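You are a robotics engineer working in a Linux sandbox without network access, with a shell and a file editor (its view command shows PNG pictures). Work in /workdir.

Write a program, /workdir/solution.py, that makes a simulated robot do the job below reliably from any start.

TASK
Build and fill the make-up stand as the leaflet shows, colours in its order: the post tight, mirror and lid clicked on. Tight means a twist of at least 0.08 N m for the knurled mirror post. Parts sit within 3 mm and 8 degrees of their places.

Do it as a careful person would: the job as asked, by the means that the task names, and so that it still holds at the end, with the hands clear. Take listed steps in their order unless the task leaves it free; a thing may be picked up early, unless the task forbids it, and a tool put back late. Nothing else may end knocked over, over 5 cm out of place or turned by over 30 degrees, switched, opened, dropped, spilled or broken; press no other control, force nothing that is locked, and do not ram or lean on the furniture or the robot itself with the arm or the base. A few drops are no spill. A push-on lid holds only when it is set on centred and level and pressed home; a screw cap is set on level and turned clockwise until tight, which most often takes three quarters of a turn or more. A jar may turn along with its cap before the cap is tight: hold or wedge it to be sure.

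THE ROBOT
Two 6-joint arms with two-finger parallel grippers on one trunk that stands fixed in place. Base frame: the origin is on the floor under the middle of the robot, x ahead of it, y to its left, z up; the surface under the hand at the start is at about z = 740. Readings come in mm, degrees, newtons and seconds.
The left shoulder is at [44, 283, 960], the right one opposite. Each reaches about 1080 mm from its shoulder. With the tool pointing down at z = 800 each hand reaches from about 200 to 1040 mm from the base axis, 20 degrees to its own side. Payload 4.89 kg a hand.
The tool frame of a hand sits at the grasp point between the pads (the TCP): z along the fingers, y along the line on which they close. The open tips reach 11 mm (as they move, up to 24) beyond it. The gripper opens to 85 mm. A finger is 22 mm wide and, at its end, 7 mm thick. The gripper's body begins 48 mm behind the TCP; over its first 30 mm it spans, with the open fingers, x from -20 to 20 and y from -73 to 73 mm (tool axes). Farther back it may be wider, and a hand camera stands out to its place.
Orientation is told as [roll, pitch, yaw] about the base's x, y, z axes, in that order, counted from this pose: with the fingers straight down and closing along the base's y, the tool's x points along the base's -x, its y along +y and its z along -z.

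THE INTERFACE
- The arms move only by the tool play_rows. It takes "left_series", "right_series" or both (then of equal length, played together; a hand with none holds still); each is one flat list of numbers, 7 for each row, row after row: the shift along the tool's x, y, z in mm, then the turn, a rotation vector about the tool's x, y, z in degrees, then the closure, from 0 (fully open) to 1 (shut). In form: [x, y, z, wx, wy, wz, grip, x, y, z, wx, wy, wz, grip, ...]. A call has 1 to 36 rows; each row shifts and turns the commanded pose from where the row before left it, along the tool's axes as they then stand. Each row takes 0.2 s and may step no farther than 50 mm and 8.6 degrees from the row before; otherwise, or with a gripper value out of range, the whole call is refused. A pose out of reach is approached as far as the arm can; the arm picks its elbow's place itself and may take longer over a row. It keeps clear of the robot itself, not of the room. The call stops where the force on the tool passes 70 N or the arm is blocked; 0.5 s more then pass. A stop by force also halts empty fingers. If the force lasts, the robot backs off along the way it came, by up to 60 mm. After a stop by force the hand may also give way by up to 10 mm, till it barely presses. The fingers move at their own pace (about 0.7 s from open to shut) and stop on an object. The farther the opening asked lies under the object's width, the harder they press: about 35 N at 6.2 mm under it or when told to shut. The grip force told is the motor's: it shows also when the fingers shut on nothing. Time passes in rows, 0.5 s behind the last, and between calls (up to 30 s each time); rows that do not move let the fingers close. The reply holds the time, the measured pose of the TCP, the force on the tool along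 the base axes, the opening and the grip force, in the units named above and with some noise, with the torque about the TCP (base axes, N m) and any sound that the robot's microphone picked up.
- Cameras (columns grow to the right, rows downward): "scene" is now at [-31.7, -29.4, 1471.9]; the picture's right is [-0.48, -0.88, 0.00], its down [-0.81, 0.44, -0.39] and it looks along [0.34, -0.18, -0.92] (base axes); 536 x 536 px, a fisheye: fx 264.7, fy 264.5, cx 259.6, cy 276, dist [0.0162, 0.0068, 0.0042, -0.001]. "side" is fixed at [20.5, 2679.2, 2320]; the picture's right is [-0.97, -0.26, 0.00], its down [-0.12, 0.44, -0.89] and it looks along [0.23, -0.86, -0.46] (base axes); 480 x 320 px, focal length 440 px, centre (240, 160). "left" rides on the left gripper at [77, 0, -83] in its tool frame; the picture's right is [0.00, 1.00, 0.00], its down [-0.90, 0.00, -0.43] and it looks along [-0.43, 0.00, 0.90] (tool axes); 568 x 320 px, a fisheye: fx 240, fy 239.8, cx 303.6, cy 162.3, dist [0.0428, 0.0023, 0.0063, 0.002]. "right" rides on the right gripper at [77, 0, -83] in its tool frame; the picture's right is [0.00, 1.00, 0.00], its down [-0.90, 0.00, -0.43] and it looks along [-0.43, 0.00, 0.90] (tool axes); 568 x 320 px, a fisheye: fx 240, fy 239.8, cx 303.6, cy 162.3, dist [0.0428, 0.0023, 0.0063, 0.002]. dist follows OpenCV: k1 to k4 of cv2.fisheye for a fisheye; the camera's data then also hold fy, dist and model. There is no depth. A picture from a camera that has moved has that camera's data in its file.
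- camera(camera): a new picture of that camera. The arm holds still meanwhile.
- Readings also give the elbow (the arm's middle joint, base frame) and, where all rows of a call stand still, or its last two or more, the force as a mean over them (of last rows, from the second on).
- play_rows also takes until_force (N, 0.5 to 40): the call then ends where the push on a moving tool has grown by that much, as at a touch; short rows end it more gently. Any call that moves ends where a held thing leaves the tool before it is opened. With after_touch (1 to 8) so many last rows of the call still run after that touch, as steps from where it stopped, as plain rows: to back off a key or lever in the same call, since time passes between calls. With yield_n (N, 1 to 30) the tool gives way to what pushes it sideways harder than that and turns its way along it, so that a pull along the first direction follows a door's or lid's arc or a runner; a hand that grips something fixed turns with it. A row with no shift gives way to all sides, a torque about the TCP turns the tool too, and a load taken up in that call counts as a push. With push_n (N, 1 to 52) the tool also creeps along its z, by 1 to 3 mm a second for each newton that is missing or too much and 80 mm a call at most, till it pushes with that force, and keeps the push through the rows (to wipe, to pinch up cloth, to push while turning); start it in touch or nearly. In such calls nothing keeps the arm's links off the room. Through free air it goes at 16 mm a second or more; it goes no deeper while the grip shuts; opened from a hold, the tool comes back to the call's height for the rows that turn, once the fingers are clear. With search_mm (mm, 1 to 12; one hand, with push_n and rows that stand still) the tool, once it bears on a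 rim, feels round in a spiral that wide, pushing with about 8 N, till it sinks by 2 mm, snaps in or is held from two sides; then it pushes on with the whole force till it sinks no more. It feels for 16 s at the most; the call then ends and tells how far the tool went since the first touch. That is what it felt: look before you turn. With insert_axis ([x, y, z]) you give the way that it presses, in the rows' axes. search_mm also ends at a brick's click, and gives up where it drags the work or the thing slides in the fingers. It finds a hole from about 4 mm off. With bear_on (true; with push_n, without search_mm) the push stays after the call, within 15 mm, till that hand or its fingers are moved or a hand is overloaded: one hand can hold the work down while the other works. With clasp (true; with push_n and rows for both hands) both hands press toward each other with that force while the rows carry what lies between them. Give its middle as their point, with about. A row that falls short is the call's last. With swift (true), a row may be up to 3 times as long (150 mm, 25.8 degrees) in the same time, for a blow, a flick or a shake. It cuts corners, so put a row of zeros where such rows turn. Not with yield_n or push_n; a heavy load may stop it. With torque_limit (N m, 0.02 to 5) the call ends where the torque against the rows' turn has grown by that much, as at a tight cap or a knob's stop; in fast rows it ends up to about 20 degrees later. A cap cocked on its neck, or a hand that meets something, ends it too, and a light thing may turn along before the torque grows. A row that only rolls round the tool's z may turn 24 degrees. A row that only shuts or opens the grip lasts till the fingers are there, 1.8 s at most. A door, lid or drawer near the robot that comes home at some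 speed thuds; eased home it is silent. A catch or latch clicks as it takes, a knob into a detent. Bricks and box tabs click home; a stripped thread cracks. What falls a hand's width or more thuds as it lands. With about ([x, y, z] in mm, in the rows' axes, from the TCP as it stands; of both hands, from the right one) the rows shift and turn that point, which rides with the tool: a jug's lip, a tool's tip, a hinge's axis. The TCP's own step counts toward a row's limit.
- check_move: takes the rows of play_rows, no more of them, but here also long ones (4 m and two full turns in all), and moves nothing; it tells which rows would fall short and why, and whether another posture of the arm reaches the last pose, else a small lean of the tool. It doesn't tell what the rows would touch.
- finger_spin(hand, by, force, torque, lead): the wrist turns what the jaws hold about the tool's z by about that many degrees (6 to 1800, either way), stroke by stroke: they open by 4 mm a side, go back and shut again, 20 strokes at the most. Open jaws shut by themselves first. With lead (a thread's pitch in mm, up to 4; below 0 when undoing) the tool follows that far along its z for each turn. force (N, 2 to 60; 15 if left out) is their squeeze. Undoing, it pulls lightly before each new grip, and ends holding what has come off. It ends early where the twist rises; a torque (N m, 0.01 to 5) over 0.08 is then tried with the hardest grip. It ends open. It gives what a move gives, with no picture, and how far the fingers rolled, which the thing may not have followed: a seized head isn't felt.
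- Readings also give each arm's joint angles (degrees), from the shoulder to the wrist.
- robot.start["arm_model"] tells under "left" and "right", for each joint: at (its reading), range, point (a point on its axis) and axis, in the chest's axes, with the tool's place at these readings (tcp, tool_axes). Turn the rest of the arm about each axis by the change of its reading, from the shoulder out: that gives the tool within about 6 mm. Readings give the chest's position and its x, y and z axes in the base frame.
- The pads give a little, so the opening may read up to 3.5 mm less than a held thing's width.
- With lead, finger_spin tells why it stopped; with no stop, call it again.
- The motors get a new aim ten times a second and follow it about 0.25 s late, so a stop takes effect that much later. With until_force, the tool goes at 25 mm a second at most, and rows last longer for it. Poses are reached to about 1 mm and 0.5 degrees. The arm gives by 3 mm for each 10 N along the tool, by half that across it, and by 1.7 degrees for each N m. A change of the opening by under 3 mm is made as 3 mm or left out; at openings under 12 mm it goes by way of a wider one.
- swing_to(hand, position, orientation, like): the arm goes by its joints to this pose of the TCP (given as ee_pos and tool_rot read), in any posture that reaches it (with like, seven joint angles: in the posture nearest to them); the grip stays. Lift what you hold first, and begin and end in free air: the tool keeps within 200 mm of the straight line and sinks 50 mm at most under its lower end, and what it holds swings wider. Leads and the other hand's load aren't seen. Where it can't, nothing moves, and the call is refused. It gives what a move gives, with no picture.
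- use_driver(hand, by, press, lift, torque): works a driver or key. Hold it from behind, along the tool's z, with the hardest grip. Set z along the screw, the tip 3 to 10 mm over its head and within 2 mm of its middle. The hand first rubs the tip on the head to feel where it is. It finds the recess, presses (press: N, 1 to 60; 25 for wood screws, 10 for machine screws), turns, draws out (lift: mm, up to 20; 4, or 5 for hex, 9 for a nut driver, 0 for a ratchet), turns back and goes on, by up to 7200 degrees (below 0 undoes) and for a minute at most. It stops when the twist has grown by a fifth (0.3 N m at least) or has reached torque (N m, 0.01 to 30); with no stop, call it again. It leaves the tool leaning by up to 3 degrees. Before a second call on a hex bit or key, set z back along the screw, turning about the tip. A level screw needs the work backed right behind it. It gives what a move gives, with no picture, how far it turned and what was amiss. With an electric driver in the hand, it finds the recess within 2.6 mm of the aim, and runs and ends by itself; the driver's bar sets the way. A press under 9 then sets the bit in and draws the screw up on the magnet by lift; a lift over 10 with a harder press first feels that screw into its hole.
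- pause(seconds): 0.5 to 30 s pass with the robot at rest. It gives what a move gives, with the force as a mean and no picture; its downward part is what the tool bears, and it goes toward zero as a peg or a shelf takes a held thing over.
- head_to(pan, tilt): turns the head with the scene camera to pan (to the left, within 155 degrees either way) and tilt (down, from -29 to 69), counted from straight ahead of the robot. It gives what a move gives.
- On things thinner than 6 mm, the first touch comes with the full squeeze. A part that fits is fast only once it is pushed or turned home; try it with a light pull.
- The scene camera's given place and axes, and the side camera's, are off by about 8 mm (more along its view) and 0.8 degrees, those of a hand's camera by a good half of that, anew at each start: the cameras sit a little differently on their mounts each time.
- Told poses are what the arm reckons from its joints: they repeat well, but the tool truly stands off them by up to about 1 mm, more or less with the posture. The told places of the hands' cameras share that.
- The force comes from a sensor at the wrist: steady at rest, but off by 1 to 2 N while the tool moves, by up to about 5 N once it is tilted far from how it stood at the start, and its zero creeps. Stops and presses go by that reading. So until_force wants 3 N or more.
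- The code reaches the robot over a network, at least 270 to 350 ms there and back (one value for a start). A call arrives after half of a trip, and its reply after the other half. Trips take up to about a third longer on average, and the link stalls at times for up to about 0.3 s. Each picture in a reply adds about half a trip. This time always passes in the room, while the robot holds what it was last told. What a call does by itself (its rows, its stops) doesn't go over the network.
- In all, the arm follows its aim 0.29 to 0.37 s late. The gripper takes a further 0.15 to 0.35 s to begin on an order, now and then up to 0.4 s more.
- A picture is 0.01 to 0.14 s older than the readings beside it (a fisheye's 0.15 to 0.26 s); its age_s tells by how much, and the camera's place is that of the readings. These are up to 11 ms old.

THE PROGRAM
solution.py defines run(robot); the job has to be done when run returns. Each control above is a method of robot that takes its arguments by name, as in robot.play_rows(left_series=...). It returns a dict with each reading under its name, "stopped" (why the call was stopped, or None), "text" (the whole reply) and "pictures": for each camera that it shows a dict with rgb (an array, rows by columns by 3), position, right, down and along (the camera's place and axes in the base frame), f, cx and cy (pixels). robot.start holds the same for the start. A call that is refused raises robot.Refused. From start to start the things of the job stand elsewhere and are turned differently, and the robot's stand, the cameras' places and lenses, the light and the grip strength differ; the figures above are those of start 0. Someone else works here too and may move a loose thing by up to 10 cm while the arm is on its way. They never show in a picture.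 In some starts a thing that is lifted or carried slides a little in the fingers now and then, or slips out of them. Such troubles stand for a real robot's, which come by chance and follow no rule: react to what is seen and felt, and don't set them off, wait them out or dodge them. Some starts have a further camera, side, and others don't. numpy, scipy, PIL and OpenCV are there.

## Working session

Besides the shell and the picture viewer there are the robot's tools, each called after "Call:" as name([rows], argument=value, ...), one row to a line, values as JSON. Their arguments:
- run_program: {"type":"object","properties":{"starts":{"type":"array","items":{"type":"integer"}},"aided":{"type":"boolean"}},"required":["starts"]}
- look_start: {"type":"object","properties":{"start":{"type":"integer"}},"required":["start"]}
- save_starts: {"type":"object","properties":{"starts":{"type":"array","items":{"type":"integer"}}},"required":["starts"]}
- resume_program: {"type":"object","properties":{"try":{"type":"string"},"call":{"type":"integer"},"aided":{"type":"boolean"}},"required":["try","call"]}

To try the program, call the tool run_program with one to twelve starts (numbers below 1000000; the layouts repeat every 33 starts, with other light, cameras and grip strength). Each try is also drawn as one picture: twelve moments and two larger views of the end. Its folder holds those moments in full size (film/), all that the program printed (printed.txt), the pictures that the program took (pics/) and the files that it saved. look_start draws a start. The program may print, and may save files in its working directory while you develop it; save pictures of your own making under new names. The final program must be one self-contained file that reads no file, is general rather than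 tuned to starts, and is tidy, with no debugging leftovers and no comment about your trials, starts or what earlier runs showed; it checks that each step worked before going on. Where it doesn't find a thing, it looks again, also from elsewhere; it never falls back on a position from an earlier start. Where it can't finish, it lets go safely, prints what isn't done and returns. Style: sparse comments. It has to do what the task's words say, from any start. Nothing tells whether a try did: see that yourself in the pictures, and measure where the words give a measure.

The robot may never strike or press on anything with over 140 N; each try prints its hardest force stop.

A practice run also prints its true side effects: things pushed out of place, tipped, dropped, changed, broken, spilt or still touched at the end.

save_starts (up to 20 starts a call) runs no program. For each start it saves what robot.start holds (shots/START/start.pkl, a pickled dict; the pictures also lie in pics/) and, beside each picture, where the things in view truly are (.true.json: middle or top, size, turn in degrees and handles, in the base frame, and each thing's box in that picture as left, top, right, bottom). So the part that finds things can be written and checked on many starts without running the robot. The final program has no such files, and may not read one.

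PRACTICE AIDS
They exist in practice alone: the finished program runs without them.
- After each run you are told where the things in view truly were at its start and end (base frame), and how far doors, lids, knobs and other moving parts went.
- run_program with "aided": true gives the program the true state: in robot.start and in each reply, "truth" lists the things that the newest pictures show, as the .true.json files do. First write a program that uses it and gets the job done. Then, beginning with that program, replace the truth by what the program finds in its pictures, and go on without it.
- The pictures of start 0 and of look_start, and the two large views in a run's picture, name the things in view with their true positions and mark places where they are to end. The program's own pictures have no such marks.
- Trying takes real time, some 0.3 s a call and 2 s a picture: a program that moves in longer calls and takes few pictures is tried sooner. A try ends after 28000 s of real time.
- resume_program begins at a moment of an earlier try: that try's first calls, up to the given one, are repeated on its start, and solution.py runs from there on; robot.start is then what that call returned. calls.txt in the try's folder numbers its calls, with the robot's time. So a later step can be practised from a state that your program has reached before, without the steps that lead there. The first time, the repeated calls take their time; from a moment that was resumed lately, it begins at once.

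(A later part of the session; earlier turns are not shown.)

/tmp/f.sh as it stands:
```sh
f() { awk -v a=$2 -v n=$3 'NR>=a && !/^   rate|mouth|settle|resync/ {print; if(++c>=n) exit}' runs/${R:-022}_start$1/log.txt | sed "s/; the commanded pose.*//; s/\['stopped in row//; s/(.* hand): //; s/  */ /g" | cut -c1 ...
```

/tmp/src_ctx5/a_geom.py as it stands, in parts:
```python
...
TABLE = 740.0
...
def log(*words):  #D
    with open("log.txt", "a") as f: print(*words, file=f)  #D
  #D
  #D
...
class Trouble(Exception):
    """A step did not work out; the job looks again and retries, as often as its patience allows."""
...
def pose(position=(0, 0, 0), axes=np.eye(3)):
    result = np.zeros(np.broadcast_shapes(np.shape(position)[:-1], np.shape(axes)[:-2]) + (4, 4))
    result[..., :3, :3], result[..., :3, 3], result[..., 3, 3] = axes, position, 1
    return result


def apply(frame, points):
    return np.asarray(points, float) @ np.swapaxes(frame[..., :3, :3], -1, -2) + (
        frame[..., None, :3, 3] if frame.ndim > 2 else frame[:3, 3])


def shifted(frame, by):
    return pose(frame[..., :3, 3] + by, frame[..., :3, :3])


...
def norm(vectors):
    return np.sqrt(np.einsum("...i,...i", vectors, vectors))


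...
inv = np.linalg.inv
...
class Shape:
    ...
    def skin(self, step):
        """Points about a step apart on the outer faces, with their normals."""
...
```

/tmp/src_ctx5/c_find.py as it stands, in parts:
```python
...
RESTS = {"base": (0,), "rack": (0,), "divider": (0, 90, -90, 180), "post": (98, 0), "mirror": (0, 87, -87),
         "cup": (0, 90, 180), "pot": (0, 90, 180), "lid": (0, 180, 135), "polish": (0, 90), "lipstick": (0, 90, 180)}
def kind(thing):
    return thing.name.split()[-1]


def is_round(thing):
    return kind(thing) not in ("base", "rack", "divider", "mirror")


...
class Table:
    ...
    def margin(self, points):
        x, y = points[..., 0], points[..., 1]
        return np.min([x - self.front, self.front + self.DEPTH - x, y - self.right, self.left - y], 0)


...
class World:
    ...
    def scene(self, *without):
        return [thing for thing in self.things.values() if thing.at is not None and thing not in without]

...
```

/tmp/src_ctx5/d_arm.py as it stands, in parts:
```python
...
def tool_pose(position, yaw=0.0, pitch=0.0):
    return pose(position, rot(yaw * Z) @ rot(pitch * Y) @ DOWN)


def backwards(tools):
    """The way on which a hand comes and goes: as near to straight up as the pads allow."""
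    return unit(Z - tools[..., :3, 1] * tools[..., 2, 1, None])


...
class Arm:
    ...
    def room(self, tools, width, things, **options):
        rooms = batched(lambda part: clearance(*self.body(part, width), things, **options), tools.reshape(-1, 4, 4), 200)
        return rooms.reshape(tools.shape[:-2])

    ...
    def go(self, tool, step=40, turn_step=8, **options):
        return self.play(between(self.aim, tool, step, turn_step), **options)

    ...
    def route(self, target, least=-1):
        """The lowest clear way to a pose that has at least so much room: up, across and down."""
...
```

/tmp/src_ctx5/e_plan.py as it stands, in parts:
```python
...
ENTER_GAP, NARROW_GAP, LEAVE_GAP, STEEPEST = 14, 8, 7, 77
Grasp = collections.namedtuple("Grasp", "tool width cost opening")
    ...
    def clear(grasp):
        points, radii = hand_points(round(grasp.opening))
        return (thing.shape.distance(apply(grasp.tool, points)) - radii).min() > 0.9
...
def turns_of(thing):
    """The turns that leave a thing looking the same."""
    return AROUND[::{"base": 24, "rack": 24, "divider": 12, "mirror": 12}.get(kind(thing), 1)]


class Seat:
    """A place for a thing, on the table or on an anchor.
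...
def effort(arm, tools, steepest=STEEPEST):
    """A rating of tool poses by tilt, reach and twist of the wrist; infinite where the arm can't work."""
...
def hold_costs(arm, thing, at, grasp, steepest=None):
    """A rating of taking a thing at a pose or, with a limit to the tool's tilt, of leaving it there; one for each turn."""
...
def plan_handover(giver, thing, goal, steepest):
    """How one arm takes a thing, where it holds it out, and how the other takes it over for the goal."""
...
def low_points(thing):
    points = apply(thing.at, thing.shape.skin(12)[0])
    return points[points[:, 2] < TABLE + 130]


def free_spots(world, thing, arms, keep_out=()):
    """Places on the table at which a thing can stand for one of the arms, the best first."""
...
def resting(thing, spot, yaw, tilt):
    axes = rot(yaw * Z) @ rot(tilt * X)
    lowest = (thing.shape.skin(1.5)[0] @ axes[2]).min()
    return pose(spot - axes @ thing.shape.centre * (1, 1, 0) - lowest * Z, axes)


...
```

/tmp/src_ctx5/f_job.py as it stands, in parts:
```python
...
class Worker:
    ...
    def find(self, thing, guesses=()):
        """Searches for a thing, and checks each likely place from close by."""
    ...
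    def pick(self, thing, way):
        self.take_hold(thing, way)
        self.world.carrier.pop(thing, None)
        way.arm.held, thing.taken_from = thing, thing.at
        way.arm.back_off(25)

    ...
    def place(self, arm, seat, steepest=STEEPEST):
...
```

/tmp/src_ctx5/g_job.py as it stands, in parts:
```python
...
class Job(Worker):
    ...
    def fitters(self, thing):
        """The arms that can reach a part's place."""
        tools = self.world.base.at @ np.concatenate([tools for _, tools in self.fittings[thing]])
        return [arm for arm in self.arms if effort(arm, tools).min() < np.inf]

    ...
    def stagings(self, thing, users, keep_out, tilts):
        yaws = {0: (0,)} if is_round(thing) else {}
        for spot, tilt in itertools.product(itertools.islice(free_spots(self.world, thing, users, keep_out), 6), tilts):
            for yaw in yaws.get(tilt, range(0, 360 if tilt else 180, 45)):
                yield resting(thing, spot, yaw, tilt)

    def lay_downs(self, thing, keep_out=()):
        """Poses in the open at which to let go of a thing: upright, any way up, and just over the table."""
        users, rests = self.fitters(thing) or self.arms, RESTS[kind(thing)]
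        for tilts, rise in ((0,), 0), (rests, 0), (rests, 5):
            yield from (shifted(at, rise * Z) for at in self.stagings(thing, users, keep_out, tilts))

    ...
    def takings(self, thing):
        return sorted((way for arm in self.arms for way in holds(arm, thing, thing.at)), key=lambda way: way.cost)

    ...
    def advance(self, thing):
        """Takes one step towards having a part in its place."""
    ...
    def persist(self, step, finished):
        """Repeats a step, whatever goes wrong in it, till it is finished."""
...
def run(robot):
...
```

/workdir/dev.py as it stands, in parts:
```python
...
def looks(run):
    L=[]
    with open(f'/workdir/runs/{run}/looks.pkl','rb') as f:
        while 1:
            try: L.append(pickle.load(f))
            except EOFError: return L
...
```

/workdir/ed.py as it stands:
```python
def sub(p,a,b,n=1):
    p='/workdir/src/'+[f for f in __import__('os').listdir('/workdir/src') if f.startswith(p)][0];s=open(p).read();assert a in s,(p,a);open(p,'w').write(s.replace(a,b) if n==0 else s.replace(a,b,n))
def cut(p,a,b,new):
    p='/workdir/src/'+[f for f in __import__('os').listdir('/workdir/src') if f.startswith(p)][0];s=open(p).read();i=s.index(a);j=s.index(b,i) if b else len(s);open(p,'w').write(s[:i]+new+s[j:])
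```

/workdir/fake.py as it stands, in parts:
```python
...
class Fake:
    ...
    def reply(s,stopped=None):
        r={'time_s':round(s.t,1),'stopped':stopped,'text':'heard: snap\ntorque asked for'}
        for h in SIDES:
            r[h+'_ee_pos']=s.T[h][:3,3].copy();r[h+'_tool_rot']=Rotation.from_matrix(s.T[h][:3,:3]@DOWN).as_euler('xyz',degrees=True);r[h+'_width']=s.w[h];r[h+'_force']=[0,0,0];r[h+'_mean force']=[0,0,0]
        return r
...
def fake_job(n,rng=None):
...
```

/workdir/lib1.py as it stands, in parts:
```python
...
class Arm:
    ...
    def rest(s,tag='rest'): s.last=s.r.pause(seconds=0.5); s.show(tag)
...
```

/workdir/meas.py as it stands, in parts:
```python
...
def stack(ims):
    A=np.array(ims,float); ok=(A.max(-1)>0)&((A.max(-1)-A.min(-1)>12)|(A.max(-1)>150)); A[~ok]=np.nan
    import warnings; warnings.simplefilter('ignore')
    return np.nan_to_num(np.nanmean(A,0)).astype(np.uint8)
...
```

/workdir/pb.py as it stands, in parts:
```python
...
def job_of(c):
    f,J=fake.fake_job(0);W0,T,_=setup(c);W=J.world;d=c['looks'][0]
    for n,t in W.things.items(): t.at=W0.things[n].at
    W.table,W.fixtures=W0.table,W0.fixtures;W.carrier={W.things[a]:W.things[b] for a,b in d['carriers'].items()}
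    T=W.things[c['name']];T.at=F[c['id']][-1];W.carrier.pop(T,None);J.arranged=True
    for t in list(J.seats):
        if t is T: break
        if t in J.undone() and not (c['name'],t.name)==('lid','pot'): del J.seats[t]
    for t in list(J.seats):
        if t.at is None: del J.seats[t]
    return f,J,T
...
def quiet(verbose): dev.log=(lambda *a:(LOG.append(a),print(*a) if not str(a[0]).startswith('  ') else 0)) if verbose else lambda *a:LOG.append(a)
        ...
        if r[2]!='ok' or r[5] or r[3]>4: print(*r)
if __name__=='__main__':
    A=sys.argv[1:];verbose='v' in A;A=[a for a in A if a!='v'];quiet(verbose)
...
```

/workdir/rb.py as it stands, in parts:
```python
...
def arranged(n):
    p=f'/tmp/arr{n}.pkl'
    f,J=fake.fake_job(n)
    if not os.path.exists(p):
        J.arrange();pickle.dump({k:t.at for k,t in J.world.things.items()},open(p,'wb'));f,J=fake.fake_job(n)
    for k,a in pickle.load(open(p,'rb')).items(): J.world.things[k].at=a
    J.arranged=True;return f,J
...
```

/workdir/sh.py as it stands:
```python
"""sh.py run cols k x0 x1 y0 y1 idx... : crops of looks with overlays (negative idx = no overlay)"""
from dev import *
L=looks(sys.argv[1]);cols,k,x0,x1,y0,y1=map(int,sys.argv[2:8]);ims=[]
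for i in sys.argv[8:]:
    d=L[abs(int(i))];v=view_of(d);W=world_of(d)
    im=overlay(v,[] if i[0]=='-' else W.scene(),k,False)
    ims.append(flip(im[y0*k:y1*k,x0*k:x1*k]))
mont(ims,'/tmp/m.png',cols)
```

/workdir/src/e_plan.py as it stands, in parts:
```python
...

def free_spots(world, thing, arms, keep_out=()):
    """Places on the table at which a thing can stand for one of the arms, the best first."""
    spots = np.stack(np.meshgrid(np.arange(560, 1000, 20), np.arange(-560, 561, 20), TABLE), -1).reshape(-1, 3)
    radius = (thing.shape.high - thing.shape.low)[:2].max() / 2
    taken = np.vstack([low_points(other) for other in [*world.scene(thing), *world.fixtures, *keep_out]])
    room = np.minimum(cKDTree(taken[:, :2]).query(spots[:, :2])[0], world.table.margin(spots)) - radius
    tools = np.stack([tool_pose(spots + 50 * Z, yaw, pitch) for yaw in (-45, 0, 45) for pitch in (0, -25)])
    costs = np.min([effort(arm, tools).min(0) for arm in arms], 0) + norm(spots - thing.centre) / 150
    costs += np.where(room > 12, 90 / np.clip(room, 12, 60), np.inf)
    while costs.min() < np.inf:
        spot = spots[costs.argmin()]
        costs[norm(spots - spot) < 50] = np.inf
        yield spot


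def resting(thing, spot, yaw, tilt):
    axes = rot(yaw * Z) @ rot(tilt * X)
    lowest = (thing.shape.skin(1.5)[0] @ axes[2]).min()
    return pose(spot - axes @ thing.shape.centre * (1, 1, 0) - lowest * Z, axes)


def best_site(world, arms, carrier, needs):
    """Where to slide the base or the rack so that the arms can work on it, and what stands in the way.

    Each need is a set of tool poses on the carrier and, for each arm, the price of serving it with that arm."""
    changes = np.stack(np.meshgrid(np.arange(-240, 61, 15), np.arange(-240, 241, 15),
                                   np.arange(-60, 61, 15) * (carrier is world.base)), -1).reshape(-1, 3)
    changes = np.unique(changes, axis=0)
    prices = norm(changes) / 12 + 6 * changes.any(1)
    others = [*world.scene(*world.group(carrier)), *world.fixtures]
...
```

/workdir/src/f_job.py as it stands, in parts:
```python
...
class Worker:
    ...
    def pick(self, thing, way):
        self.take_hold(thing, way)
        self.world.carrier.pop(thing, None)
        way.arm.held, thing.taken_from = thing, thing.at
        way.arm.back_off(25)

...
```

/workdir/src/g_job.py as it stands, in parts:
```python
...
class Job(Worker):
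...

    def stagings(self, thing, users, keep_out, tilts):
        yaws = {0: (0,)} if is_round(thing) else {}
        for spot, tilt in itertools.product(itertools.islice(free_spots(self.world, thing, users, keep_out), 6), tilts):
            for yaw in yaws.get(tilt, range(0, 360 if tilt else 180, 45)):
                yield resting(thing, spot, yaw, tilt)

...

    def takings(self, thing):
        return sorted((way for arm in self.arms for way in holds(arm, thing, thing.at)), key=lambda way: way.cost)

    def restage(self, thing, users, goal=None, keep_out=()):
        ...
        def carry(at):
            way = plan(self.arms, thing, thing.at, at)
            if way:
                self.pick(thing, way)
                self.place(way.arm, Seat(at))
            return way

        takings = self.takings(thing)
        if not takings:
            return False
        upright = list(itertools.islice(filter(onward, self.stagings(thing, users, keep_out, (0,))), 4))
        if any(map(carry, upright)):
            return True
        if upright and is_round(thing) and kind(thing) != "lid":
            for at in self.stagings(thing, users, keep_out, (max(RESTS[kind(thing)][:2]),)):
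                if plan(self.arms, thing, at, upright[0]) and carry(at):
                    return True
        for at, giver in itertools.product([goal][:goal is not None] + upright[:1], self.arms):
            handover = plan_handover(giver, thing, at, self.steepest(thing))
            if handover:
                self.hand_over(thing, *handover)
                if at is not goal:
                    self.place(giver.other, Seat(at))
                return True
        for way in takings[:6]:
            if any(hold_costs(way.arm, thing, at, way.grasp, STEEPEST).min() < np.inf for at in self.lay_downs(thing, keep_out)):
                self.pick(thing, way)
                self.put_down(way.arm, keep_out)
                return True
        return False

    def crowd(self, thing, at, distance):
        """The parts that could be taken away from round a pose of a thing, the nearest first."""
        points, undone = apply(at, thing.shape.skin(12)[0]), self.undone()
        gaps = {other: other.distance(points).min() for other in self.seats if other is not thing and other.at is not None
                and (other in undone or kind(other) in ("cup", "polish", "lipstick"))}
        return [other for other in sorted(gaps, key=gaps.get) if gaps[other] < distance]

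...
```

```bash
cd /workdir; cat pb.py; cat > /tmp/t.py <<'E'
from pb import *
def job_from(run,i):
    d=looks(run)[i];f,J=fake.fake_job(int(run.split('start')[1])%33);W=J.world
    for n,a in d['things'].items(): W.things[n].at=a
    W.carrier={W.things[a]:W.things[b] for a,b in d['carriers'].items()}
    arm=[a for a in J.arms if a.side==d['side']][0];f.T[arm.side]=d['tool'].copy();f.w[arm.side]=d['width'];f.T[arm.other.side]=arm.other.rest.copy()
    for a in J.arms: a.reading=f.reply();a.aim=a.at
    if d['held']: arm.held=W.things[d['held'][0]];arm.held.taken_from=d['held'][1];arm.grasp=inv(arm.held.at)@arm.at;arm.opening=0
    return f,J,arm
if __name__=='__main__':
    f,J,arm=job_from('023_start148',68);T=arm.held
    print(arm.grasp,arm.width)
    for at in list(J.lay_downs(T))[:4]:
        print(at[:3,3],hold_costs(arm,T,at,Grasp(arm.grasp,arm.width,0,None),STEEPEST))
        try: print(len(arm.route(shifted(at@arm.grasp,24*Z))))
        except Trouble as e: print(e)
E
cp /tmp/t.py jf.py; python jf.py 2>&1 | tail -20 | cut -c1-200
```

```text
"""pb.py [v] ids : planning benchmark on the drop cases with the poses of found.pkl"""
from bench import *
import fake
dev.fit=dev.support=lambda *a:0
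F={r[0]:r for r in pickle.load(open('found.pkl','rb'))};LOG=[]
def job_of(c):
    f,J=fake.fake_job(0);W0,T,_=setup(c);W=J.world;d=c['looks'][0]
    for n,t in W.things.items(): t.at=W0.things[n].at
    W.table,W.fixtures=W0.table,W0.fixtures;W.carrier={W.things[a]:W.things[b] for a,b in d['carriers'].items()}
    T=W.things[c['name']];T.at=F[c['id']][-1];W.carrier.pop(T,None);J.arranged=True
    for t in list(J.seats):
        if t is T: break
        if t in J.undone() and not (c['name'],t.name)==('lid','pot'): del J.seats[t]
    for t in list(J.seats):
        if t.at is None: del J.seats[t]
    return f,J,T
def go(f,J,T,name):
    LOG.clear();t0=time.time()
    try: J.persist(lambda:J.advance(J.undone()[0]),lambda:T not in J.undone());res='ok'
    except Trouble as e: res=str(e)
    except Exception as e: res=repr(e)+str(traceback.extract_tb(e.__traceback__)[-1][1:3])
    return name,T.name,res,sum(a[0]=='pick' for a in LOG),round(time.time()-t0),{str(a[1]) for a in LOG if a[0]=='TROUBLE'}
def case(c): return go(*job_of(c),c['id'][4:])
import traceback
def quiet(verbose): dev.log=(lambda *a:(LOG.append(a),print(*a) if not str(a[0]).startswith('  ') else 0)) if verbose else lambda *a:LOG.append(a)
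def summary(R):
    print(len(R),'picks',collections.Counter(r[3] for r in R),'cpu max',max(r[4] for r in R))
    for r in R:
        if r[2]!='ok' or r[5] or r[3]>4: print(*r)
if __name__=='__main__':
    A=sys.argv[1:];verbose='v' in A;A=[a for a in A if a!='v'];quiet(verbose)
    S=[c for c in C if F[c['id']][2]>SURE and (not A or any(c['id'].endswith(a) or c['name'].endswith(a) for a in A))]
    summary(list(map(case,S)) if verbose else multiprocessing.Pool(2).map(case,S,1))
[[ 1.   -0.   -0.   17.99]
 [-0.   -1.   -0.    0.81]
 [-0.    0.   -1.   38.1 ]
 [ 0.    0.    0.    1.  ]] 4.0
[ 800. -480.  740.] [inf inf]
the left arm finds no clear way
[ 800. -480.  740.] [inf inf]
the left arm finds no clear way
[ 800. -480.  740.] [inf inf]
the left arm finds no clear way
[ 800. -480.  740.] [inf inf]
the left arm finds no clear way
```

```bash
cd /workdir; export OMP_NUM_THREADS=1; cat > /tmp/t.py <<'E'
from jf import *
f,J,arm=job_from('023_start132',38);W=J.world;T=W.things['long divider'];quiet(True)
print(T.centre,apply(inv(W.base.at),T.centre),[a.side for a in J.fitters(T)],list(itertools.islice(free_spots(W,T,J.fitters(T)),8)))
print(go(f,J,T,'x'))
E
PYTHONPATH=. python /tmp/t.py 2>&1 | tail -20 | cut -c1-300; python sh.py 023_start132 2 2 0 568 0 320 36 39
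```

```text
Traceback (most recent call last):
  File "/tmp/t.py", line 1, in <module>
    from jf import *
  File "/workdir/jf.py", line 1, in <module>
    from pb import *
  File "/workdir/pb.py", line 2, in <module>
    from bench import *
  File "/workdir/bench.py", line 2, in <module>
    from tv import *
  File "/workdir/tv.py", line 2, in <module>
    from dev import *
  File "/workdir/dev.py", line 2, in <module>
    exec(''.join(open(f).read() for f in sorted(glob.glob('/workdir/src/[a-x]_*.py'))))
    ~~~~^^^^^^^^^^^^^^^^^^^^^^^^^^^^^^^^^^^^^^^^^^^^^^^^^^^^^^^^^^^^^^^^^^^^^^^^^^^^^^^
  File "<string>", line 7, in <module>
ModuleNotFoundError: No module named 'cv2'
```

View /tmp/m.png

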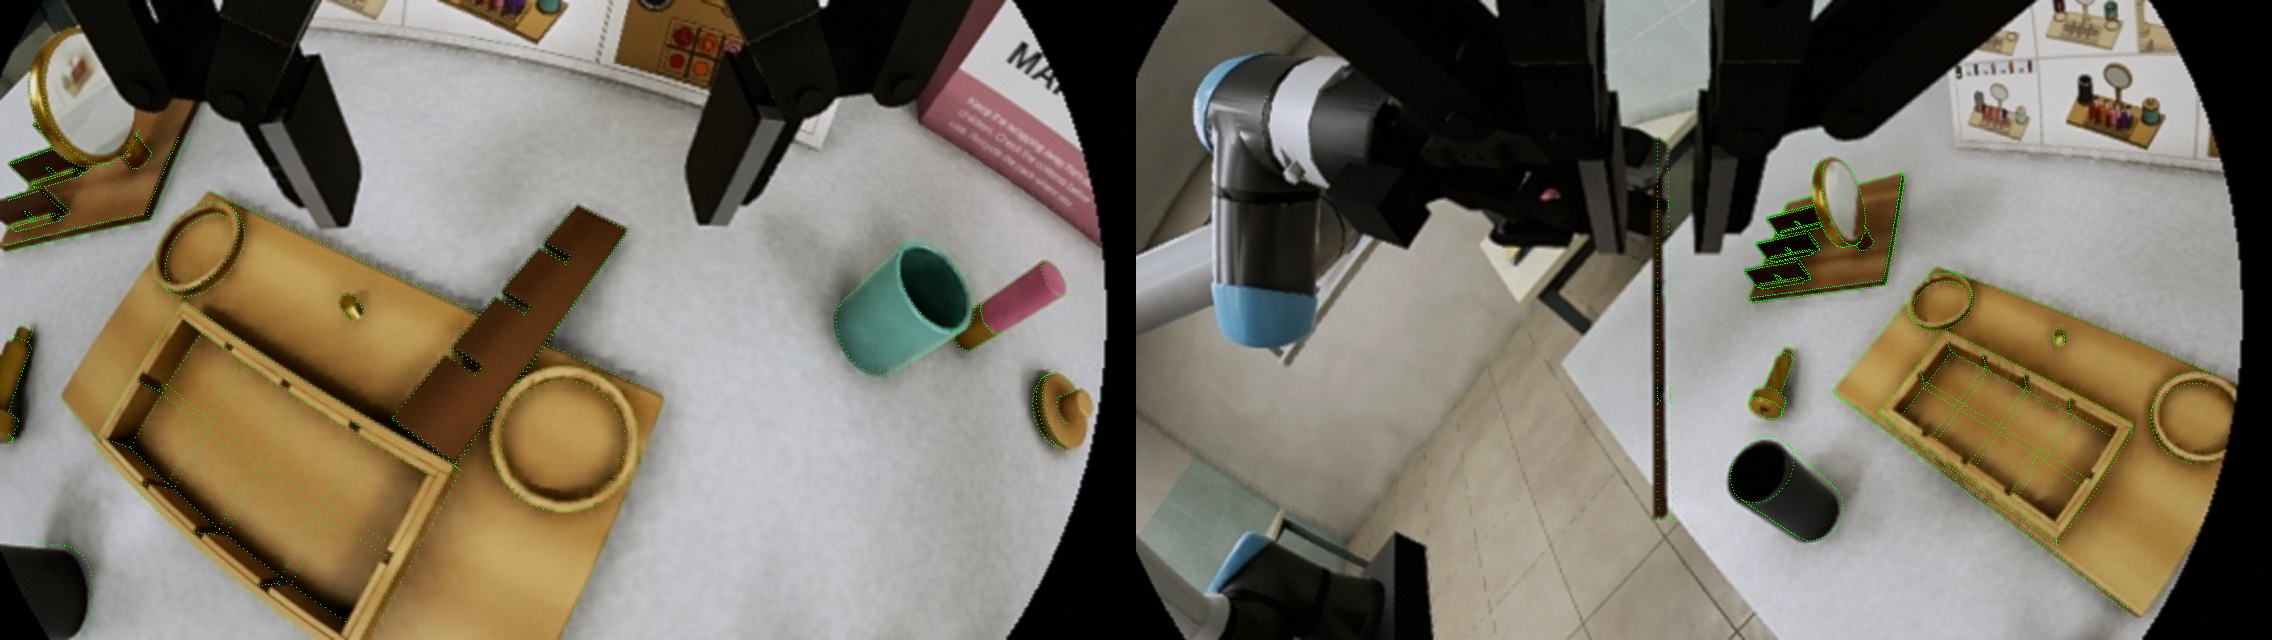

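```bash
cd /workdir; export OMP_NUM_THREADS=1; python - < /tmp/t.py 2>&1 | tail -20 | cut -c1-400
```

```text
[ 883.53 -115.92  753.37] [70.04 84.75 13.37] ['left', 'right'] [array([700., 380., 740.]), array([ 820., -520.,  740.]), array([ 800., -440.,  740.]), array([740., 420., 740.]), array([800., 440., 740.]), array([680., 300., 740.]), array([880., 480., 740.]), array([700., 460., 740.])]
pick long divider left 8.4 tilt 11 yaw -13 [ 827.75 -102.54  784.5 ]
handover [ 0.36 -0.61 -0.7 ] [-0.24  0.67 -0.7 ]
place long divider right 1.2 yaw 84 [776.7 -34.3 754. ]
('x', 'long divider', 'ok', 1, 2, set())
```

```bash
cd /workdir; export OMP_NUM_THREADS=1; cat > /tmp/t.py <<'E'
from jf import *
f,J,arm=job_from('023_start132',38);W=J.world;T=W.things['long divider'];quiet(True)
S=J.seats[T].at
give,meet,take=plan_handover(J.arms[0],T,S,35)
print(take.grasp, hold_costs(take.arm,T,S,take.grasp,35))
for w in (3.9,4):
  for s in ((0,0,0),(-1.1,0,-1.07),(-1.1,0,0),(0,0,-1.07)):
    g=Grasp(take.grasp.tool@pose(s),w,0,None);tools=S@turns_of(T)@g.tool
    print(w,s,hold_costs(take.arm,T,S,g,35),effort(take.arm,tools,35),[take.arm.room(shifted(tools,r*backwards(tools)),wd,W.scene(T),table_factor=3) for r,wd in((0,4),(0,11),(15,11),(40,11))])
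E
python - < /tmp/t.py 2>&1 | tail -20 | cut -c1-250
```

```text
Grasp(tool=array([[ 1.  , -0.  ,  0.  ,  0.  ],
       [-0.  , -1.  ,  0.  ,  0.  ],
       [ 0.  ,  0.  , -1.  , 33.17],
       [ 0.  ,  0.  ,  0.  ,  1.  ]]), width=4, cost=0.0, opening=18) [1.   1.16]
3.9 (0, 0, 0) [1.   1.16] [0.22 0.38] [array([9., 9.]), array([8.87, 8.87]), array([17.17, 17.17]), array([25., 25.])]
3.9 (-1.1, 0, -1.07) [0.95 1.12] [0.22 0.38] [array([10.07, 10.07]), array([9.94, 9.94]), array([18.24, 18.24]), array([25., 25.])]
3.9 (-1.1, 0, 0) [1.   1.16] [0.22 0.38] [array([9., 9.]), array([8.87, 8.87]), array([17.17, 17.17]), array([25., 25.])]
3.9 (0, 0, -1.07) [0.95 1.12] [0.22 0.38] [array([10.07, 10.07]), array([9.94, 9.94]), array([18.24, 18.24]), array([25., 25.])]
4 (0, 0, 0) [1.   1.16] [0.22 0.38] [array([9., 9.]), array([8.87, 8.87]), array([17.17, 17.17]), array([25., 25.])]
4 (-1.1, 0, -1.07) [0.95 1.12] [0.22 0.38] [array([10.07, 10.07]), array([9.94, 9.94]), array([18.24, 18.24]), array([25., 25.])]
4 (-1.1, 0, 0) [1.   1.16] [0.22 0.38] [array([9., 9.]), array([8.87, 8.87]), array([17.17, 17.17]), array([25., 25.])]
4 (0, 0, -1.07) [0.95 1.12] [0.22 0.38] [array([10.07, 10.07]), array([9.94, 9.94]), array([18.24, 18.24]), array([25., 25.])]
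```

```bash
cd /workdir; . /tmp/f.sh; R=023; f 150 1162 200 | grep -v "look\|track\|in hand\|lowered\|gripped" | head -70; f 145 895 22
```

```text
DROP purple lipstick 18 25 3461.4 [875. 105. 895.]
TROUBLE the purple lipstick was dropped
locate purple lipstick 0.73 (array([907., 107., 749.]), 91)
locate purple lipstick 0.83 (array([906., 108., 750.]), 91)
knocked orange lipstick -0.30402791630652604
locate orange lipstick 0.9 (array([854., 62., 790.]), 16)
pick orange lipstick left 15.8 tilt 16 yaw -163 [844.64 67.16 828.32]
locate orange lipstick 0.2 (array([841., 61., 775.]), 0)
 elsewhere 0.53 0.18 [-21.8 3.39 -15.97]
 left 3549.9 [842.9 70.5 850.9] [0.6 1.1 1. ] 28.8 []
TROUBLE the fingers met something on their way to the orange lipstick
locate orange lipstick 0.84 (array([854., 62., 790.]), 16)
locate orange lipstick 0.91 (array([854., 62., 790.]), 16)
pick orange polish left 11.1 tilt 0 yaw -174 [824.81 63.65 824.46]
locate base 0.72 (array([816., 84., 755.]), 0)
 elsewhere 0.5 0.5 [-0.27 -0.24 0. ]
place orange polish left 1.2 yaw -135 [660. 60. 740.]
TROUBLE the left arm finds no clear way
place orange polish left 1.3 yaw -120 [660. 80. 740.]
 left 3714.7 [660.1 80.1 810.8] [-1.3 0.9 1.2] 16.0 []
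locate orange polish 0.92 (array([661., 81., 776.]), 0)
locate orange polish 0.97 (array([661., 81., 776.]), 0)
pick orange polish left 5.5 tilt 0 yaw -17 [660.68 80.77 810.26]
place orange polish left 5.6 yaw -174 [825.46 64.2 754. ]
place orange polish left 0.7 yaw -15 [660. 80. 740.]
 left 3804.2 [659.5 78.4 810.6] [-1.1 1.3 0. ] 16.0 []
locate orange polish 0.93 (array([660., 79., 775.]), 0)
locate orange polish 0.95 (array([660., 79., 776.]), 0)
pick orange polish right 7.3 tilt 0 yaw 36 [659.68 79.19 810.26]
place orange polish right 7.3 yaw -174 [825.31 64.17 754. ]
place orange polish right 0.7 yaw 30 [660. 80. 740.]
 right 3907.8 [660.5 79.6 811.1] [ 0.7 -0.6 -0.6] 16.0 []
locate orange polish 0.94 (array([659., 79., 776.]), 0)
locate orange polish 0.96 (array([659., 78., 776.]), 0)
pick orange polish left 10.5 tilt 0 yaw -16 [658.88 78.58 810.49]
place orange polish left 10.7 yaw -174 [825.49 64.34 754. ]
place orange polish left 0.7 yaw -15 [660. 80. 740.]
 left 4010.1 [659.4 79.5 809.9] [-0.3 1.7 -0.1] 16.0 []
locate orange polish 0.93 (array([660., 80., 775.]), 0)
locate orange polish 0.96 (array([659., 80., 776.]), 0)
pick orange polish right 12.3 tilt 0 yaw 29 [659.47 80.34 810.26]
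place orange polish right 12.5 yaw -174 [825.43 64.32 754. ]
place orange polish right 0.7 yaw 30 [660. 80. 740.]
 right 4115.2 [660.4 79.1 810.2] [ 0.3 -0.5 -0.7] 16.0 []
locate orange polish 0.93 (array([660., 77., 775.]), 0)
locate orange polish 0.96 (array([660., 78., 776.]), 0)
FAIL orange polish TimeoutError()

 in hand 0.59 slide 0.0 swing 0 unslid 0.59 0.18 [-0.02 0.2 -0.06] [ 0.02 0.02 -0. ]
 right 1814.0 [784.8 1.8 824.5] [ 0.2 -0.2 0.8] 16.0 []
 lowered [ 0.01 0.17 -0.42]
 look 146 right 1819.4 [784.9 1.8 869.4]
 track base 0.69 [-0.04 -0.42 -0. ]
 seated red polish 0.73 0.15 [-0.66 -0.39 -0.12] 0.4
pick orange polish right 1.9 tilt 0 yaw -14 [ 645.26 -384.33 810.26]
 look 147 right 1830.6 [ 644.8 -383.9 852. ]
 track orange polish 0.57 [2.74 2.5 0. ]
 gripped 16.0 [ 0.35 0.14 -0.04] [ 0.5 -0.4 0.6]
place orange polish right 1.4 yaw 20 [797.76 -32.9 754. ]
 right 1842.4 [ 660.3 -354. 928.2] [ 0.6 0.2 -0.3] 8.8 ['heard: thud, thud', 'stopped in row 7 the held thing left the tool
TROUBLE the orange polish slipped out of the fingers
 look 148 right 1850.5 [ 659.6 -368.6 929.8]
 look 149 right 1856.4 [ 645.5 -355.8 930.2]
 look 150 right 1862.6 [ 656.3 -339.6 929.9]
locate orange polish -0.25 (array([798., -33., 790.]), 0)
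 look 151 left 1877.6 [ 615. 290.4 1009.9]
 look 152 left 1882.1 [ 635.7 20.4 1009.7]
 look 153 left 1888.6 [805.7 111. 969.2]
 look 154 left 1899.7 [844.9 361.3 969.5]
 look 155 right 1908.6 [ 614.9 -370.3 1010.2]
```

```bash
cd /workdir; cat > dh.py <<'E'
import glob,re,numpy as np
R=[]
for d in sorted(glob.glob('runs/019_*')+glob.glob('runs/02[023]_*')):
    L=open(d+'/log.txt').read().split('\n')
    for n,l in enumerate(L):
        m=re.match(r'DROP ([a-z ]+) (\d+) (\d+) [\d.]+ \[(.*)\]',l)
        if not m: continue
        p=np.array(m[4].split(),float);q=None
        for k in L[n+1:n+400]:
            if k.startswith(('pick','DROP','FAIL')): break
            mm=re.match(r'locate '+m[1]+r' ([\d.-]+) \(array\(\[(.*)\]\), (\d+)',k)
            if mm and float(mm[1])>.45: q=np.array(mm[2].split(','),float);t=int(mm[3])
        R.append((m[1].split()[-1],p[2],-1 if q is None else np.hypot(*(q-p)[:2]),int(m[2])/int(m[3]),d[5:],p))
for kinds in (('polish','lipstick'),('cup','pot'),('mirror',),('post','lid'),('divider',)):
    print(kinds)
    for lo,hi in ((740,815),(815,840),(840,870),(870,900),(900,1100)):
        S=[r for r in R if r[0] in kinds and lo<=r[1]<hi];print('  ',lo,len(S),sorted(int(r[2]) for r in S))
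E
python dh.py
```

```text
('polish', 'lipstick')
   740 1 [10]
   815 1 [49]
   840 75 [-1, 0, 0, 0, 0, 0, 1, 1, 1, 1, 1, 1, 1, 1, 1, 1, 1, 1, 2, 2, 2, 2, 2, 2, 2, 2, 3, 3, 3, 4, 19, 39, 41, 42, 43, 44, 46, 47, 47, 48, 49, 51, 54, 57, 57, 59, 60, 61, 64, 64, 65, 70, 71, 74, 78, 84, 85, 85, 92, 93, 93, 96, 100, 106, 109, 113, 114, 114, 116, 117, 125, 136, 141, 144, 206]
   870 41 [-1, -1, -1, 0, 1, 13, 18, 20, 23, 31, 33, 36, 37, 41, 45, 51, 56, 61, 68, 70, 72, 73, 82, 84, 84, 84, 86, 87, 97, 109, 111, 113, 118, 124, 125, 127, 132, 141, 155, 194, 208]
   900 15 [-1, 1, 2, 24, 57, 80, 82, 84, 85, 97, 100, 112, 143, 217, 231]
('cup', 'pot')
   740 4 [1, 2, 3, 6]
   815 17 [1, 1, 1, 1, 3, 5, 7, 17, 18, 23, 25, 33, 36, 44, 106, 115, 120]
   840 9 [37, 49, 59, 70, 72, 88, 90, 161, 656]
   870 3 [28, 109, 179]
   900 11 [-1, -1, -1, 10, 14, 26, 61, 68, 71, 80, 179]
('mirror',)
   740 0 []
   815 0 []
   840 0 []
   870 3 [0, 1, 1]
   900 18 [-1, 1, 1, 12, 23, 25, 32, 35, 42, 44, 48, 48, 50, 63, 79, 141, 173, 268]
('post', 'lid')
   740 1 [60]
   815 14 [0, 1, 1, 1, 3, 10, 22, 24, 39, 43, 45, 94, 112, 134]
   840 19 [1, 1, 1, 3, 9, 23, 24, 30, 36, 49, 52, 53, 59, 70, 73, 75, 81, 108, 126]
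   870 4 [2, 25, 37, 60]
   900 3 [68, 95, 147]
('divider',)
   740 10 [1, 1, 2, 5, 7, 10, 11, 14, 23, 29]
   815 18 [3, 4, 4, 20, 22, 24, 28, 35, 40, 41, 45, 48, 52, 53, 59, 65, 78, 145]
   840 10 [1, 1, 2, 2, 5, 5, 5, 14, 26, 289]
   870 20 [1, 5, 15, 16, 16, 19, 24, 28, 32, 44, 45, 57, 62, 66, 70, 85, 90, 147, 163, 325]
   900 8 [1, 9, 10, 23, 38, 68, 92, 117]
```

```bash
cd /workdir; grep -h -B3 "left the tool" runs/0{08,09,12,13,14,15,16,18,19,20,21,22,23}_*/log.txt 2>/dev/null | grep -A1 -h "left the tool" | grep "left the tool" | sed 's/; the commanded.*//; s/  */ /g' | cut -c1-150 | head -50
```

```text
 right 999.4 [730.5 -7.9 866.3] [ 0.2 0.3 -0.8] 13.6 ['stopped in row 13 (right hand): the held thing left the tool
 left 467.8 [793.5 229.1 861. ] [ 0.4 -1.2 4. ] 38.4 ['stopped in row 12 (left hand): the held thing left the tool
 right 543.4 [707.9 56.9 864.5] [0.2 0.5 0.5] 9.5 ['stopped in row 5 (right hand): the held thing left the tool
 right 994.4 [ 788.7 -207.7 836. ] [-0.1 0.1 0.2] 9.2 ['stopped in row 1 (right hand): the held thing left the tool
 right 1208.1 [ 705.2 -363.6 941.2] [ 0. -0.4 0.6] 13.7 ['stopped in row 6 (right hand): the held thing left the tool
 right 885.4 [694.4 195.6 951. ] [-0.8 -0.5 -0.1] 4.7 ['stopped in row 5 (right hand): the held thing left the tool
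 left 751.8 [723.5 112.4 862.8] [ 0.3 -0.3 0.2] 41.2 ['stopped in row 19 (left hand): the held thing left the tool
 left 388.6 [732.1 190. 896.3] [-0.3 0.3 -1. ] 0.0 ['heard: thud', 'stopped in row 10 (left hand): the held thing left the tool
 left 429.6 [723.8 212.5 966.5] [-0.5 0.6 -1.3] 22.8 ['heard: thud', 'stopped in row 9 (left hand): the held thing left the tool
 left 618.5 [922.7 308.5 890.8] [0.1 0.2 0.1] 0.0 ['stopped in row 5 (left hand): the held thing left the tool
 left 1776.2 [811.4 217.7 811. ] [ 0.5 0.7 -1.8] 0.0 ['stopped in row 5 (left hand): the held thing left the tool
 left 377.7 [813.3 52.7 840. ] [ 0.5 -0.2 0. ] 0.0 ['stopped in row 4 (left hand): the held thing left the tool
short left [813.3 52.7 840. ] [813.3 52.7 840. ] stopped in row 4 (left hand): the held thing left the tool
stopped in row 4 (left hand): the held thing left the tool
 right 1348.6 [ 782.5 -138.8 803.1] [ 0.5 -0.7 -0.6] 0.0 ['stopped in row 5 (right hand): the held thing left the tool
 left 363.2 [817.8 24.9 921.5] [0.8 0.6 0.2] 0.0 ['heard: thud', 'stopped in row 20 (left hand): the held thing left the tool
 left 989.8 [860.4 140.6 779.5] [-1.1 0.8 0.3] 64.4 ['stopped in row 4 (left hand): the held thing left the tool
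 left 2329.0 [713.8 159.4 845.8] [1.1 0.6 0.5] 41.2 ['stopped in row 5 (left hand): the held thing left the tool
 right 2891.8 [ 711.7 -420.7 898. ] [ 0.1 -1. 0. ] 14.0 ['stopped in row 4 (right hand): the held thing left the tool
 left 160.8 [996.9 411.3 848.9] [-0.3 -0.2 -0.5] 35.2 ['stops so far: 1, the hardest at 90 N', 'stopped in row 5 (left hand): the held thing left the 
short left [996.9 411.3 848.9] [996.9 411.3 848.9] stopped in row 5 (left hand): the held thing left the tool
stopped in row 5 (left hand): the held thing left the tool
 left 172.5 [993.6 411.9 848.8] [ 0.6 -0.1 -0.4] 35.2 ['stops so far: 1, the hardest at 90 N', 'stopped in row 5 (left hand): the held thing left the 
short left [993.6 411.9 848.8] [993.6 411.9 848.8] stopped in row 5 (left hand): the held thing left the tool
stopped in row 5 (left hand): the held thing left the tool
 left 188.8 [998.3 412.1 849.5] [0.4 0.2 0.1] 35.2 ['stops so far: 1, the hardest at 90 N', 'stopped in row 5 (left hand): the held thing left the too
short left [998.3 412.1 849.5] [998.3 412.1 849.5] stopped in row 5 (left hand): the held thing left the tool
stopped in row 5 (left hand): the held thing left the tool
 left 198.8 [993.5 413. 848.8] [ 0.3 -0.4 -0.1] 35.2 ['stops so far: 1, the hardest at 90 N', 'stopped in row 5 (left hand): the held thing left the t
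short left [993.5 413. 848.8] [993.5 413. 848.8] stopped in row 5 (left hand): the held thing left the tool
stopped in row 5 (left hand): the held thing left the tool
 left 200.4 [992.7 416.9 845.3] [0.6 0.3 0.4] 35.2 ['stops so far: 1, the hardest at 90 N', 'stopped in row 3 (left hand): the held thing left the too
short left [992.7 416.9 845.3] [992.7 416.9 845.3] stopped in row 3 (left hand): the held thing left the tool
stopped in row 3 (left hand): the held thing left the tool
 left 201.6 [992.5 416.8 856.6] [0.1 0.1 0.1] 35.2 ['stops so far: 1, the hardest at 90 N', 'stopped in row 2 (left hand): the held thing left the too
short left [992.5 416.8 856.6] [992.5 416.8 856.6] stopped in row 2 (left hand): the held thing left the tool
stopped in row 2 (left hand): the held thing left the tool
 left 210.2 [904.6 459.5 881.1] [0.3 0.5 0.3] 35.2 ['stops so far: 1, the hardest at 90 N', 'stopped in row 3 (left hand): the held thing left the too
short left [904.6 459.5 881.1] [904.6 459.5 881.1] stopped in row 3 (left hand): the held thing left the tool
stopped in row 3 (left hand): the held thing left the tool
 left 566.6 [759. 146.5 861.8] [ 0.2 -0.2 0.7] 0.0 ['stopped in row 7 (left hand): the held thing left the tool
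 left 430.0 [912.8 457. 860.6] [0. 0.2 0.9] 0.0 ['stopped in row 5 (left hand): the held thing left the tool
 right 2265.7 [777.5 -38.7 859. ] [ 0.6 2.2 -0.3] 9.2 ['hardest press of base, trunk or arm so far: 35 N', 'stopped in row 4 (right hand): the held th
 left 540.0 [830.3 111.5 859.8] [-0.6 -0.2 0.6] 0.0 ['stopped in row 11 (left hand): the held thing left the tool
 left 1399.4 [881.1 111.3 853.3] [-0.6 -0.3 0.1] 0.0 ['stopped in row 13 (left hand): the held thing left the tool
 left 1640.9 [798.4 279. 768.4] [-1. -0.7 0.9] 23.2 ['stopped in row 1 (left hand): the held thing left the tool
 right 3589.5 [ 857.3 -135.7 794.8] [ 0.3 1. -0.7] 10.9 ['stopped in row 5 (right hand): the held thing left the tool
 right 1500.2 [ 712.3 -251.6 873.9] [-0.5 -0.1 0.6] 13.9 ['stopped in row 4 (right hand): the held thing left the tool
 right 1182.3 [ 766.8 -417.3 995.9] [-1.5 -0.3 0.7] 41.1 ['heard: thud', 'stopped in row 9 (right hand): the held thing left the tool
 left 1354.5 [920.3 324. 990.5] [ 6.6 -0.4 3.5] 41.1 ['heard: thud', 'stopped in row 10 (left hand): the held thing left the tool
```

```bash
cd /workdir; export OMP_NUM_THREADS=1; python - <<'E'
from ed import *
cut('e_','def free_spots(','def resting(','')
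sub('e_','''def best_site(''','''def stagings(world, thing, tilts, users, keep_out, bringer=None):
    """Poses in which a thing can rest in the open for one of the users, the best first."""
    def room(points):
        return np.minimum(taken.query(points[:, :2])[0], world.table.margin(points))

    taken = cKDTree(np.vstack([low_points(other) for other in [*world.scene(thing), *world.fixtures, *keep_out]])[:, :2])
    spots = np.stack(np.meshgrid(np.arange(560, 1000, 20), np.arange(-560, 561, 20), TABLE), -1).reshape(-1, 3)
    tools = np.stack([tool_pose(spots + 50 * Z, yaw, pitch) for yaw in (-45, 0, 45) for pitch in (0, -25)])
    costs = np.min([effort(arm, tools).min(0) for arm in users], 0)
    if bringer:
        costs = np.minimum(costs, 15) + effort(bringer, tools).min(0)
    spare = room(spots) - min((thing.shape.high - thing.shape.low)[:2].max() / 2, 40)
    costs += np.where(spare > 12, 90 / np.clip(spare, 12, 60), np.inf) + norm(spots - thing.centre) / 150
    for _ in range(6):
        if costs.min() == np.inf:
            return
        spot = spots[costs.argmin()]
        costs[norm(spots - spot) < 50] = np.inf
        for tilt in tilts:
            for yaw in range(0, 360 if tilt else 1 if is_round(thing) else 180, 45):
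                at = resting(thing, spot, yaw, tilt)
                if room(apply(at, thing.shape.skin(12)[0])).min() > 10:
                    yield at


def best_site(''')
cut('g_','    def stagings(self','    def takings(','''    def lay_downs(self, arm, thing, keep_out):
        """Poses in the open at which an arm can let go of a thing: upright, any way up, and just over the table."""
        users, rests = self.fitters(thing) or self.arms, RESTS[kind(thing)]
        for tilts, rise in ((0,), 0), (rests, 0), (rests, 5):
            yield from (shifted(at, rise * Z) for at in stagings(self.world, thing, tilts, users, keep_out, arm))

    def put_down(self, arm, keep_out=()):
        """Frees a hand by setting what it holds on the table, and sees how that has come to rest."""
        thing = arm.held
        for at in self.lay_downs(arm, thing, keep_out):
            with contextlib.suppress(NoWay):
                self.place(arm, Seat(at))
            if not arm.held:
                return self.find(thing, [at])
        raise Trouble(f"there is no place to put the {thing.name} down")

''')
sub('g_','self.stagings(thing, users, keep_out, (0,))','stagings(self.world, thing, (0,), users, keep_out)')
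sub('g_','self.stagings(thing, users, keep_out, (max(RESTS[kind(thing)][:2]),))','stagings(self.world, thing, (max(RESTS[kind(thing)][:2]),), users, keep_out)')
sub('g_','''            if any(hold_costs(way.arm, thing, at, way.grasp, STEEPEST).min() < np.inf for at in self.lay_downs(thing, keep_out)):''','''            if any(hold_costs(way.arm, thing, at, way.grasp, STEEPEST).min() < np.inf
                   for at in self.lay_downs(way.arm, thing, keep_out)):''')
sub('g_','''            self.pick(thing, way)
            arm, self.misses = way.arm, 0
''','''            self.pick(thing, way)
            arm = way.arm
''')
sub('f_','''        way.arm.held, thing.taken_from = thing, thing.at
''','''        way.arm.held, thing.taken_from, self.misses = thing, thing.at, 0
''')
sub('g_','''        """The parts that could be taken away from round a pose of a thing, the nearest first."""
        points, undone = apply(at, thing.shape.skin(12)[0]), self.undone()''','''        """The parts that could be taken away from round a pose of a thing and from over it, the nearest first."""
        points, undone = apply(shifted(at, np.outer((0, 25, 50), Z)), thing.shape.skin(12)[0]), self.undone()''')
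E
grep -n "free_spots\|stagings" src/*.py *.py | cut -c1-140
cat > ch.py <<'E'
"""ch.py from-to : carry heights (bottom over the table) on the stand-in"""
from rb import *
def one(n):
    f,J=arranged(n);H=[];t0=time.time();LOG.clear();rt=[0]
    for a in J.arms:
        def follow(tools,wary=0,a=a,old=a.follow):
            if a.held and len(tools)>4:
                low=apply(tools@inv(a.grasp),a.held.shape.skin(12)[0])[...,2].min(1)-TABLE;H.append((kind(a.held),low.mean(),low.max(),len(tools)))
            return old(tools,wary)
        def route(*k,a=a,old=a.route,**o):
            t=time.time()
            try: return old(*k,**o)
            finally: rt[0]+=time.time()-t
        a.follow,a.route=follow,route
    try:
        for part in J.seats: J.persist(lambda:J.advance(J.undone()[0]),lambda:part not in J.undone())
    except Trouble as e: print(n,e)
    return H,rt[0],[str(a[1]) for a in LOG if a[0]=='TROUBLE'],sum(a[0]=='pick' for a in LOG)
if __name__=='__main__':
    quiet(False);R=multiprocessing.Pool(2).map(one,range(*map(int,sys.argv[1].split('-'))),1);H=sum((r[0] for r in R),[])
    for k in RESTS:
        S=np.array([h[1:] for h in H if h[0]==k])
        if len(S): print(k,len(S),'mean',S[:,0].mean().round(),'q',np.percentile(S[:,0],(25,50,75,90)).round(),'max',np.percentile(S[:,1],(50,75,90)).round(),'rows',S[:,2].mean().round())
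    print('route cpu',np.mean([r[1] for r in R]).round(1),'picks',sum(r[3] for r in R),collections.Counter(sum((r[2] for r in R),[])))
E
time python ch.py 0-16 2>&1 | tail -14 | cut -c1-250
```

```text
src/e_plan.py:188:def stagings(world, thing, tilts, users, keep_out, bringer=None):
src/g_job.py:115:            yield from (shifted(at, rise * Z) for at in stagings(self.world, thing, tilts, users, keep_out, arm))
src/g_job.py:145:        upright = list(itertools.islice(filter(onward, stagings(self.world, thing, (0,), users, keep_out)), 4))
src/g_job.py:149:            for at in stagings(self.world, thing, (max(RESTS[kind(thing)][:2]),), users, keep_out):
solution.py:1450:def free_spots(world, thing, arms, keep_out=()):
solution.py:1968:    def stagings(self, thing, users, keep_out, tilts):
solution.py:1970:        for spot, tilt in itertools.product(itertools.islice(free_spots(self.world, thing, users, keep_out), 6), tilts):
solution.py:1978:            yield from (shifted(at, rise * Z) for at in self.stagings(thing, users, keep_out, tilts))
solution.py:2008:        upright = list(itertools.islice(filter(onward, self.stagings(thing, users, keep_out, (0,))), 4))
solution.py:2012:            for at in self.stagings(thing, users, keep_out, (max(RESTS[kind(thing)][:2]),)):
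divider 64 mean 119.0 q [124. 125. 126. 130.] max [143. 143. 154.] rows 24.0
post 33 mean 57.0 q [43. 60. 71. 72.] max [70. 78. 78.] rows 21.0
mirror 16 mean 117.0 q [115. 117. 118. 119.] max [128. 128. 128.] rows 18.0
cup 17 mean 79.0 q [ 57.  67.  78. 132.] max [ 74.  94. 165.] rows 17.0
pot 17 mean 91.0 q [ 67.  92. 101. 131.] max [119. 119. 160.] rows 19.0
lid 18 mean 103.0 q [ 98. 101. 102. 120.] max [108. 108. 134.] rows 19.0
polish 65 mean 111.0 q [ 79. 104. 119. 173.] max [118. 143. 208.] rows 23.0
lipstick 64 mean 101.0 q [ 77.  90. 107. 161.] max [101. 118. 208.] rows 20.0
route cpu 3.8 picks 294 Counter()
real	1m58.756s
user	3m48.696s
sys	0m3.491s
```

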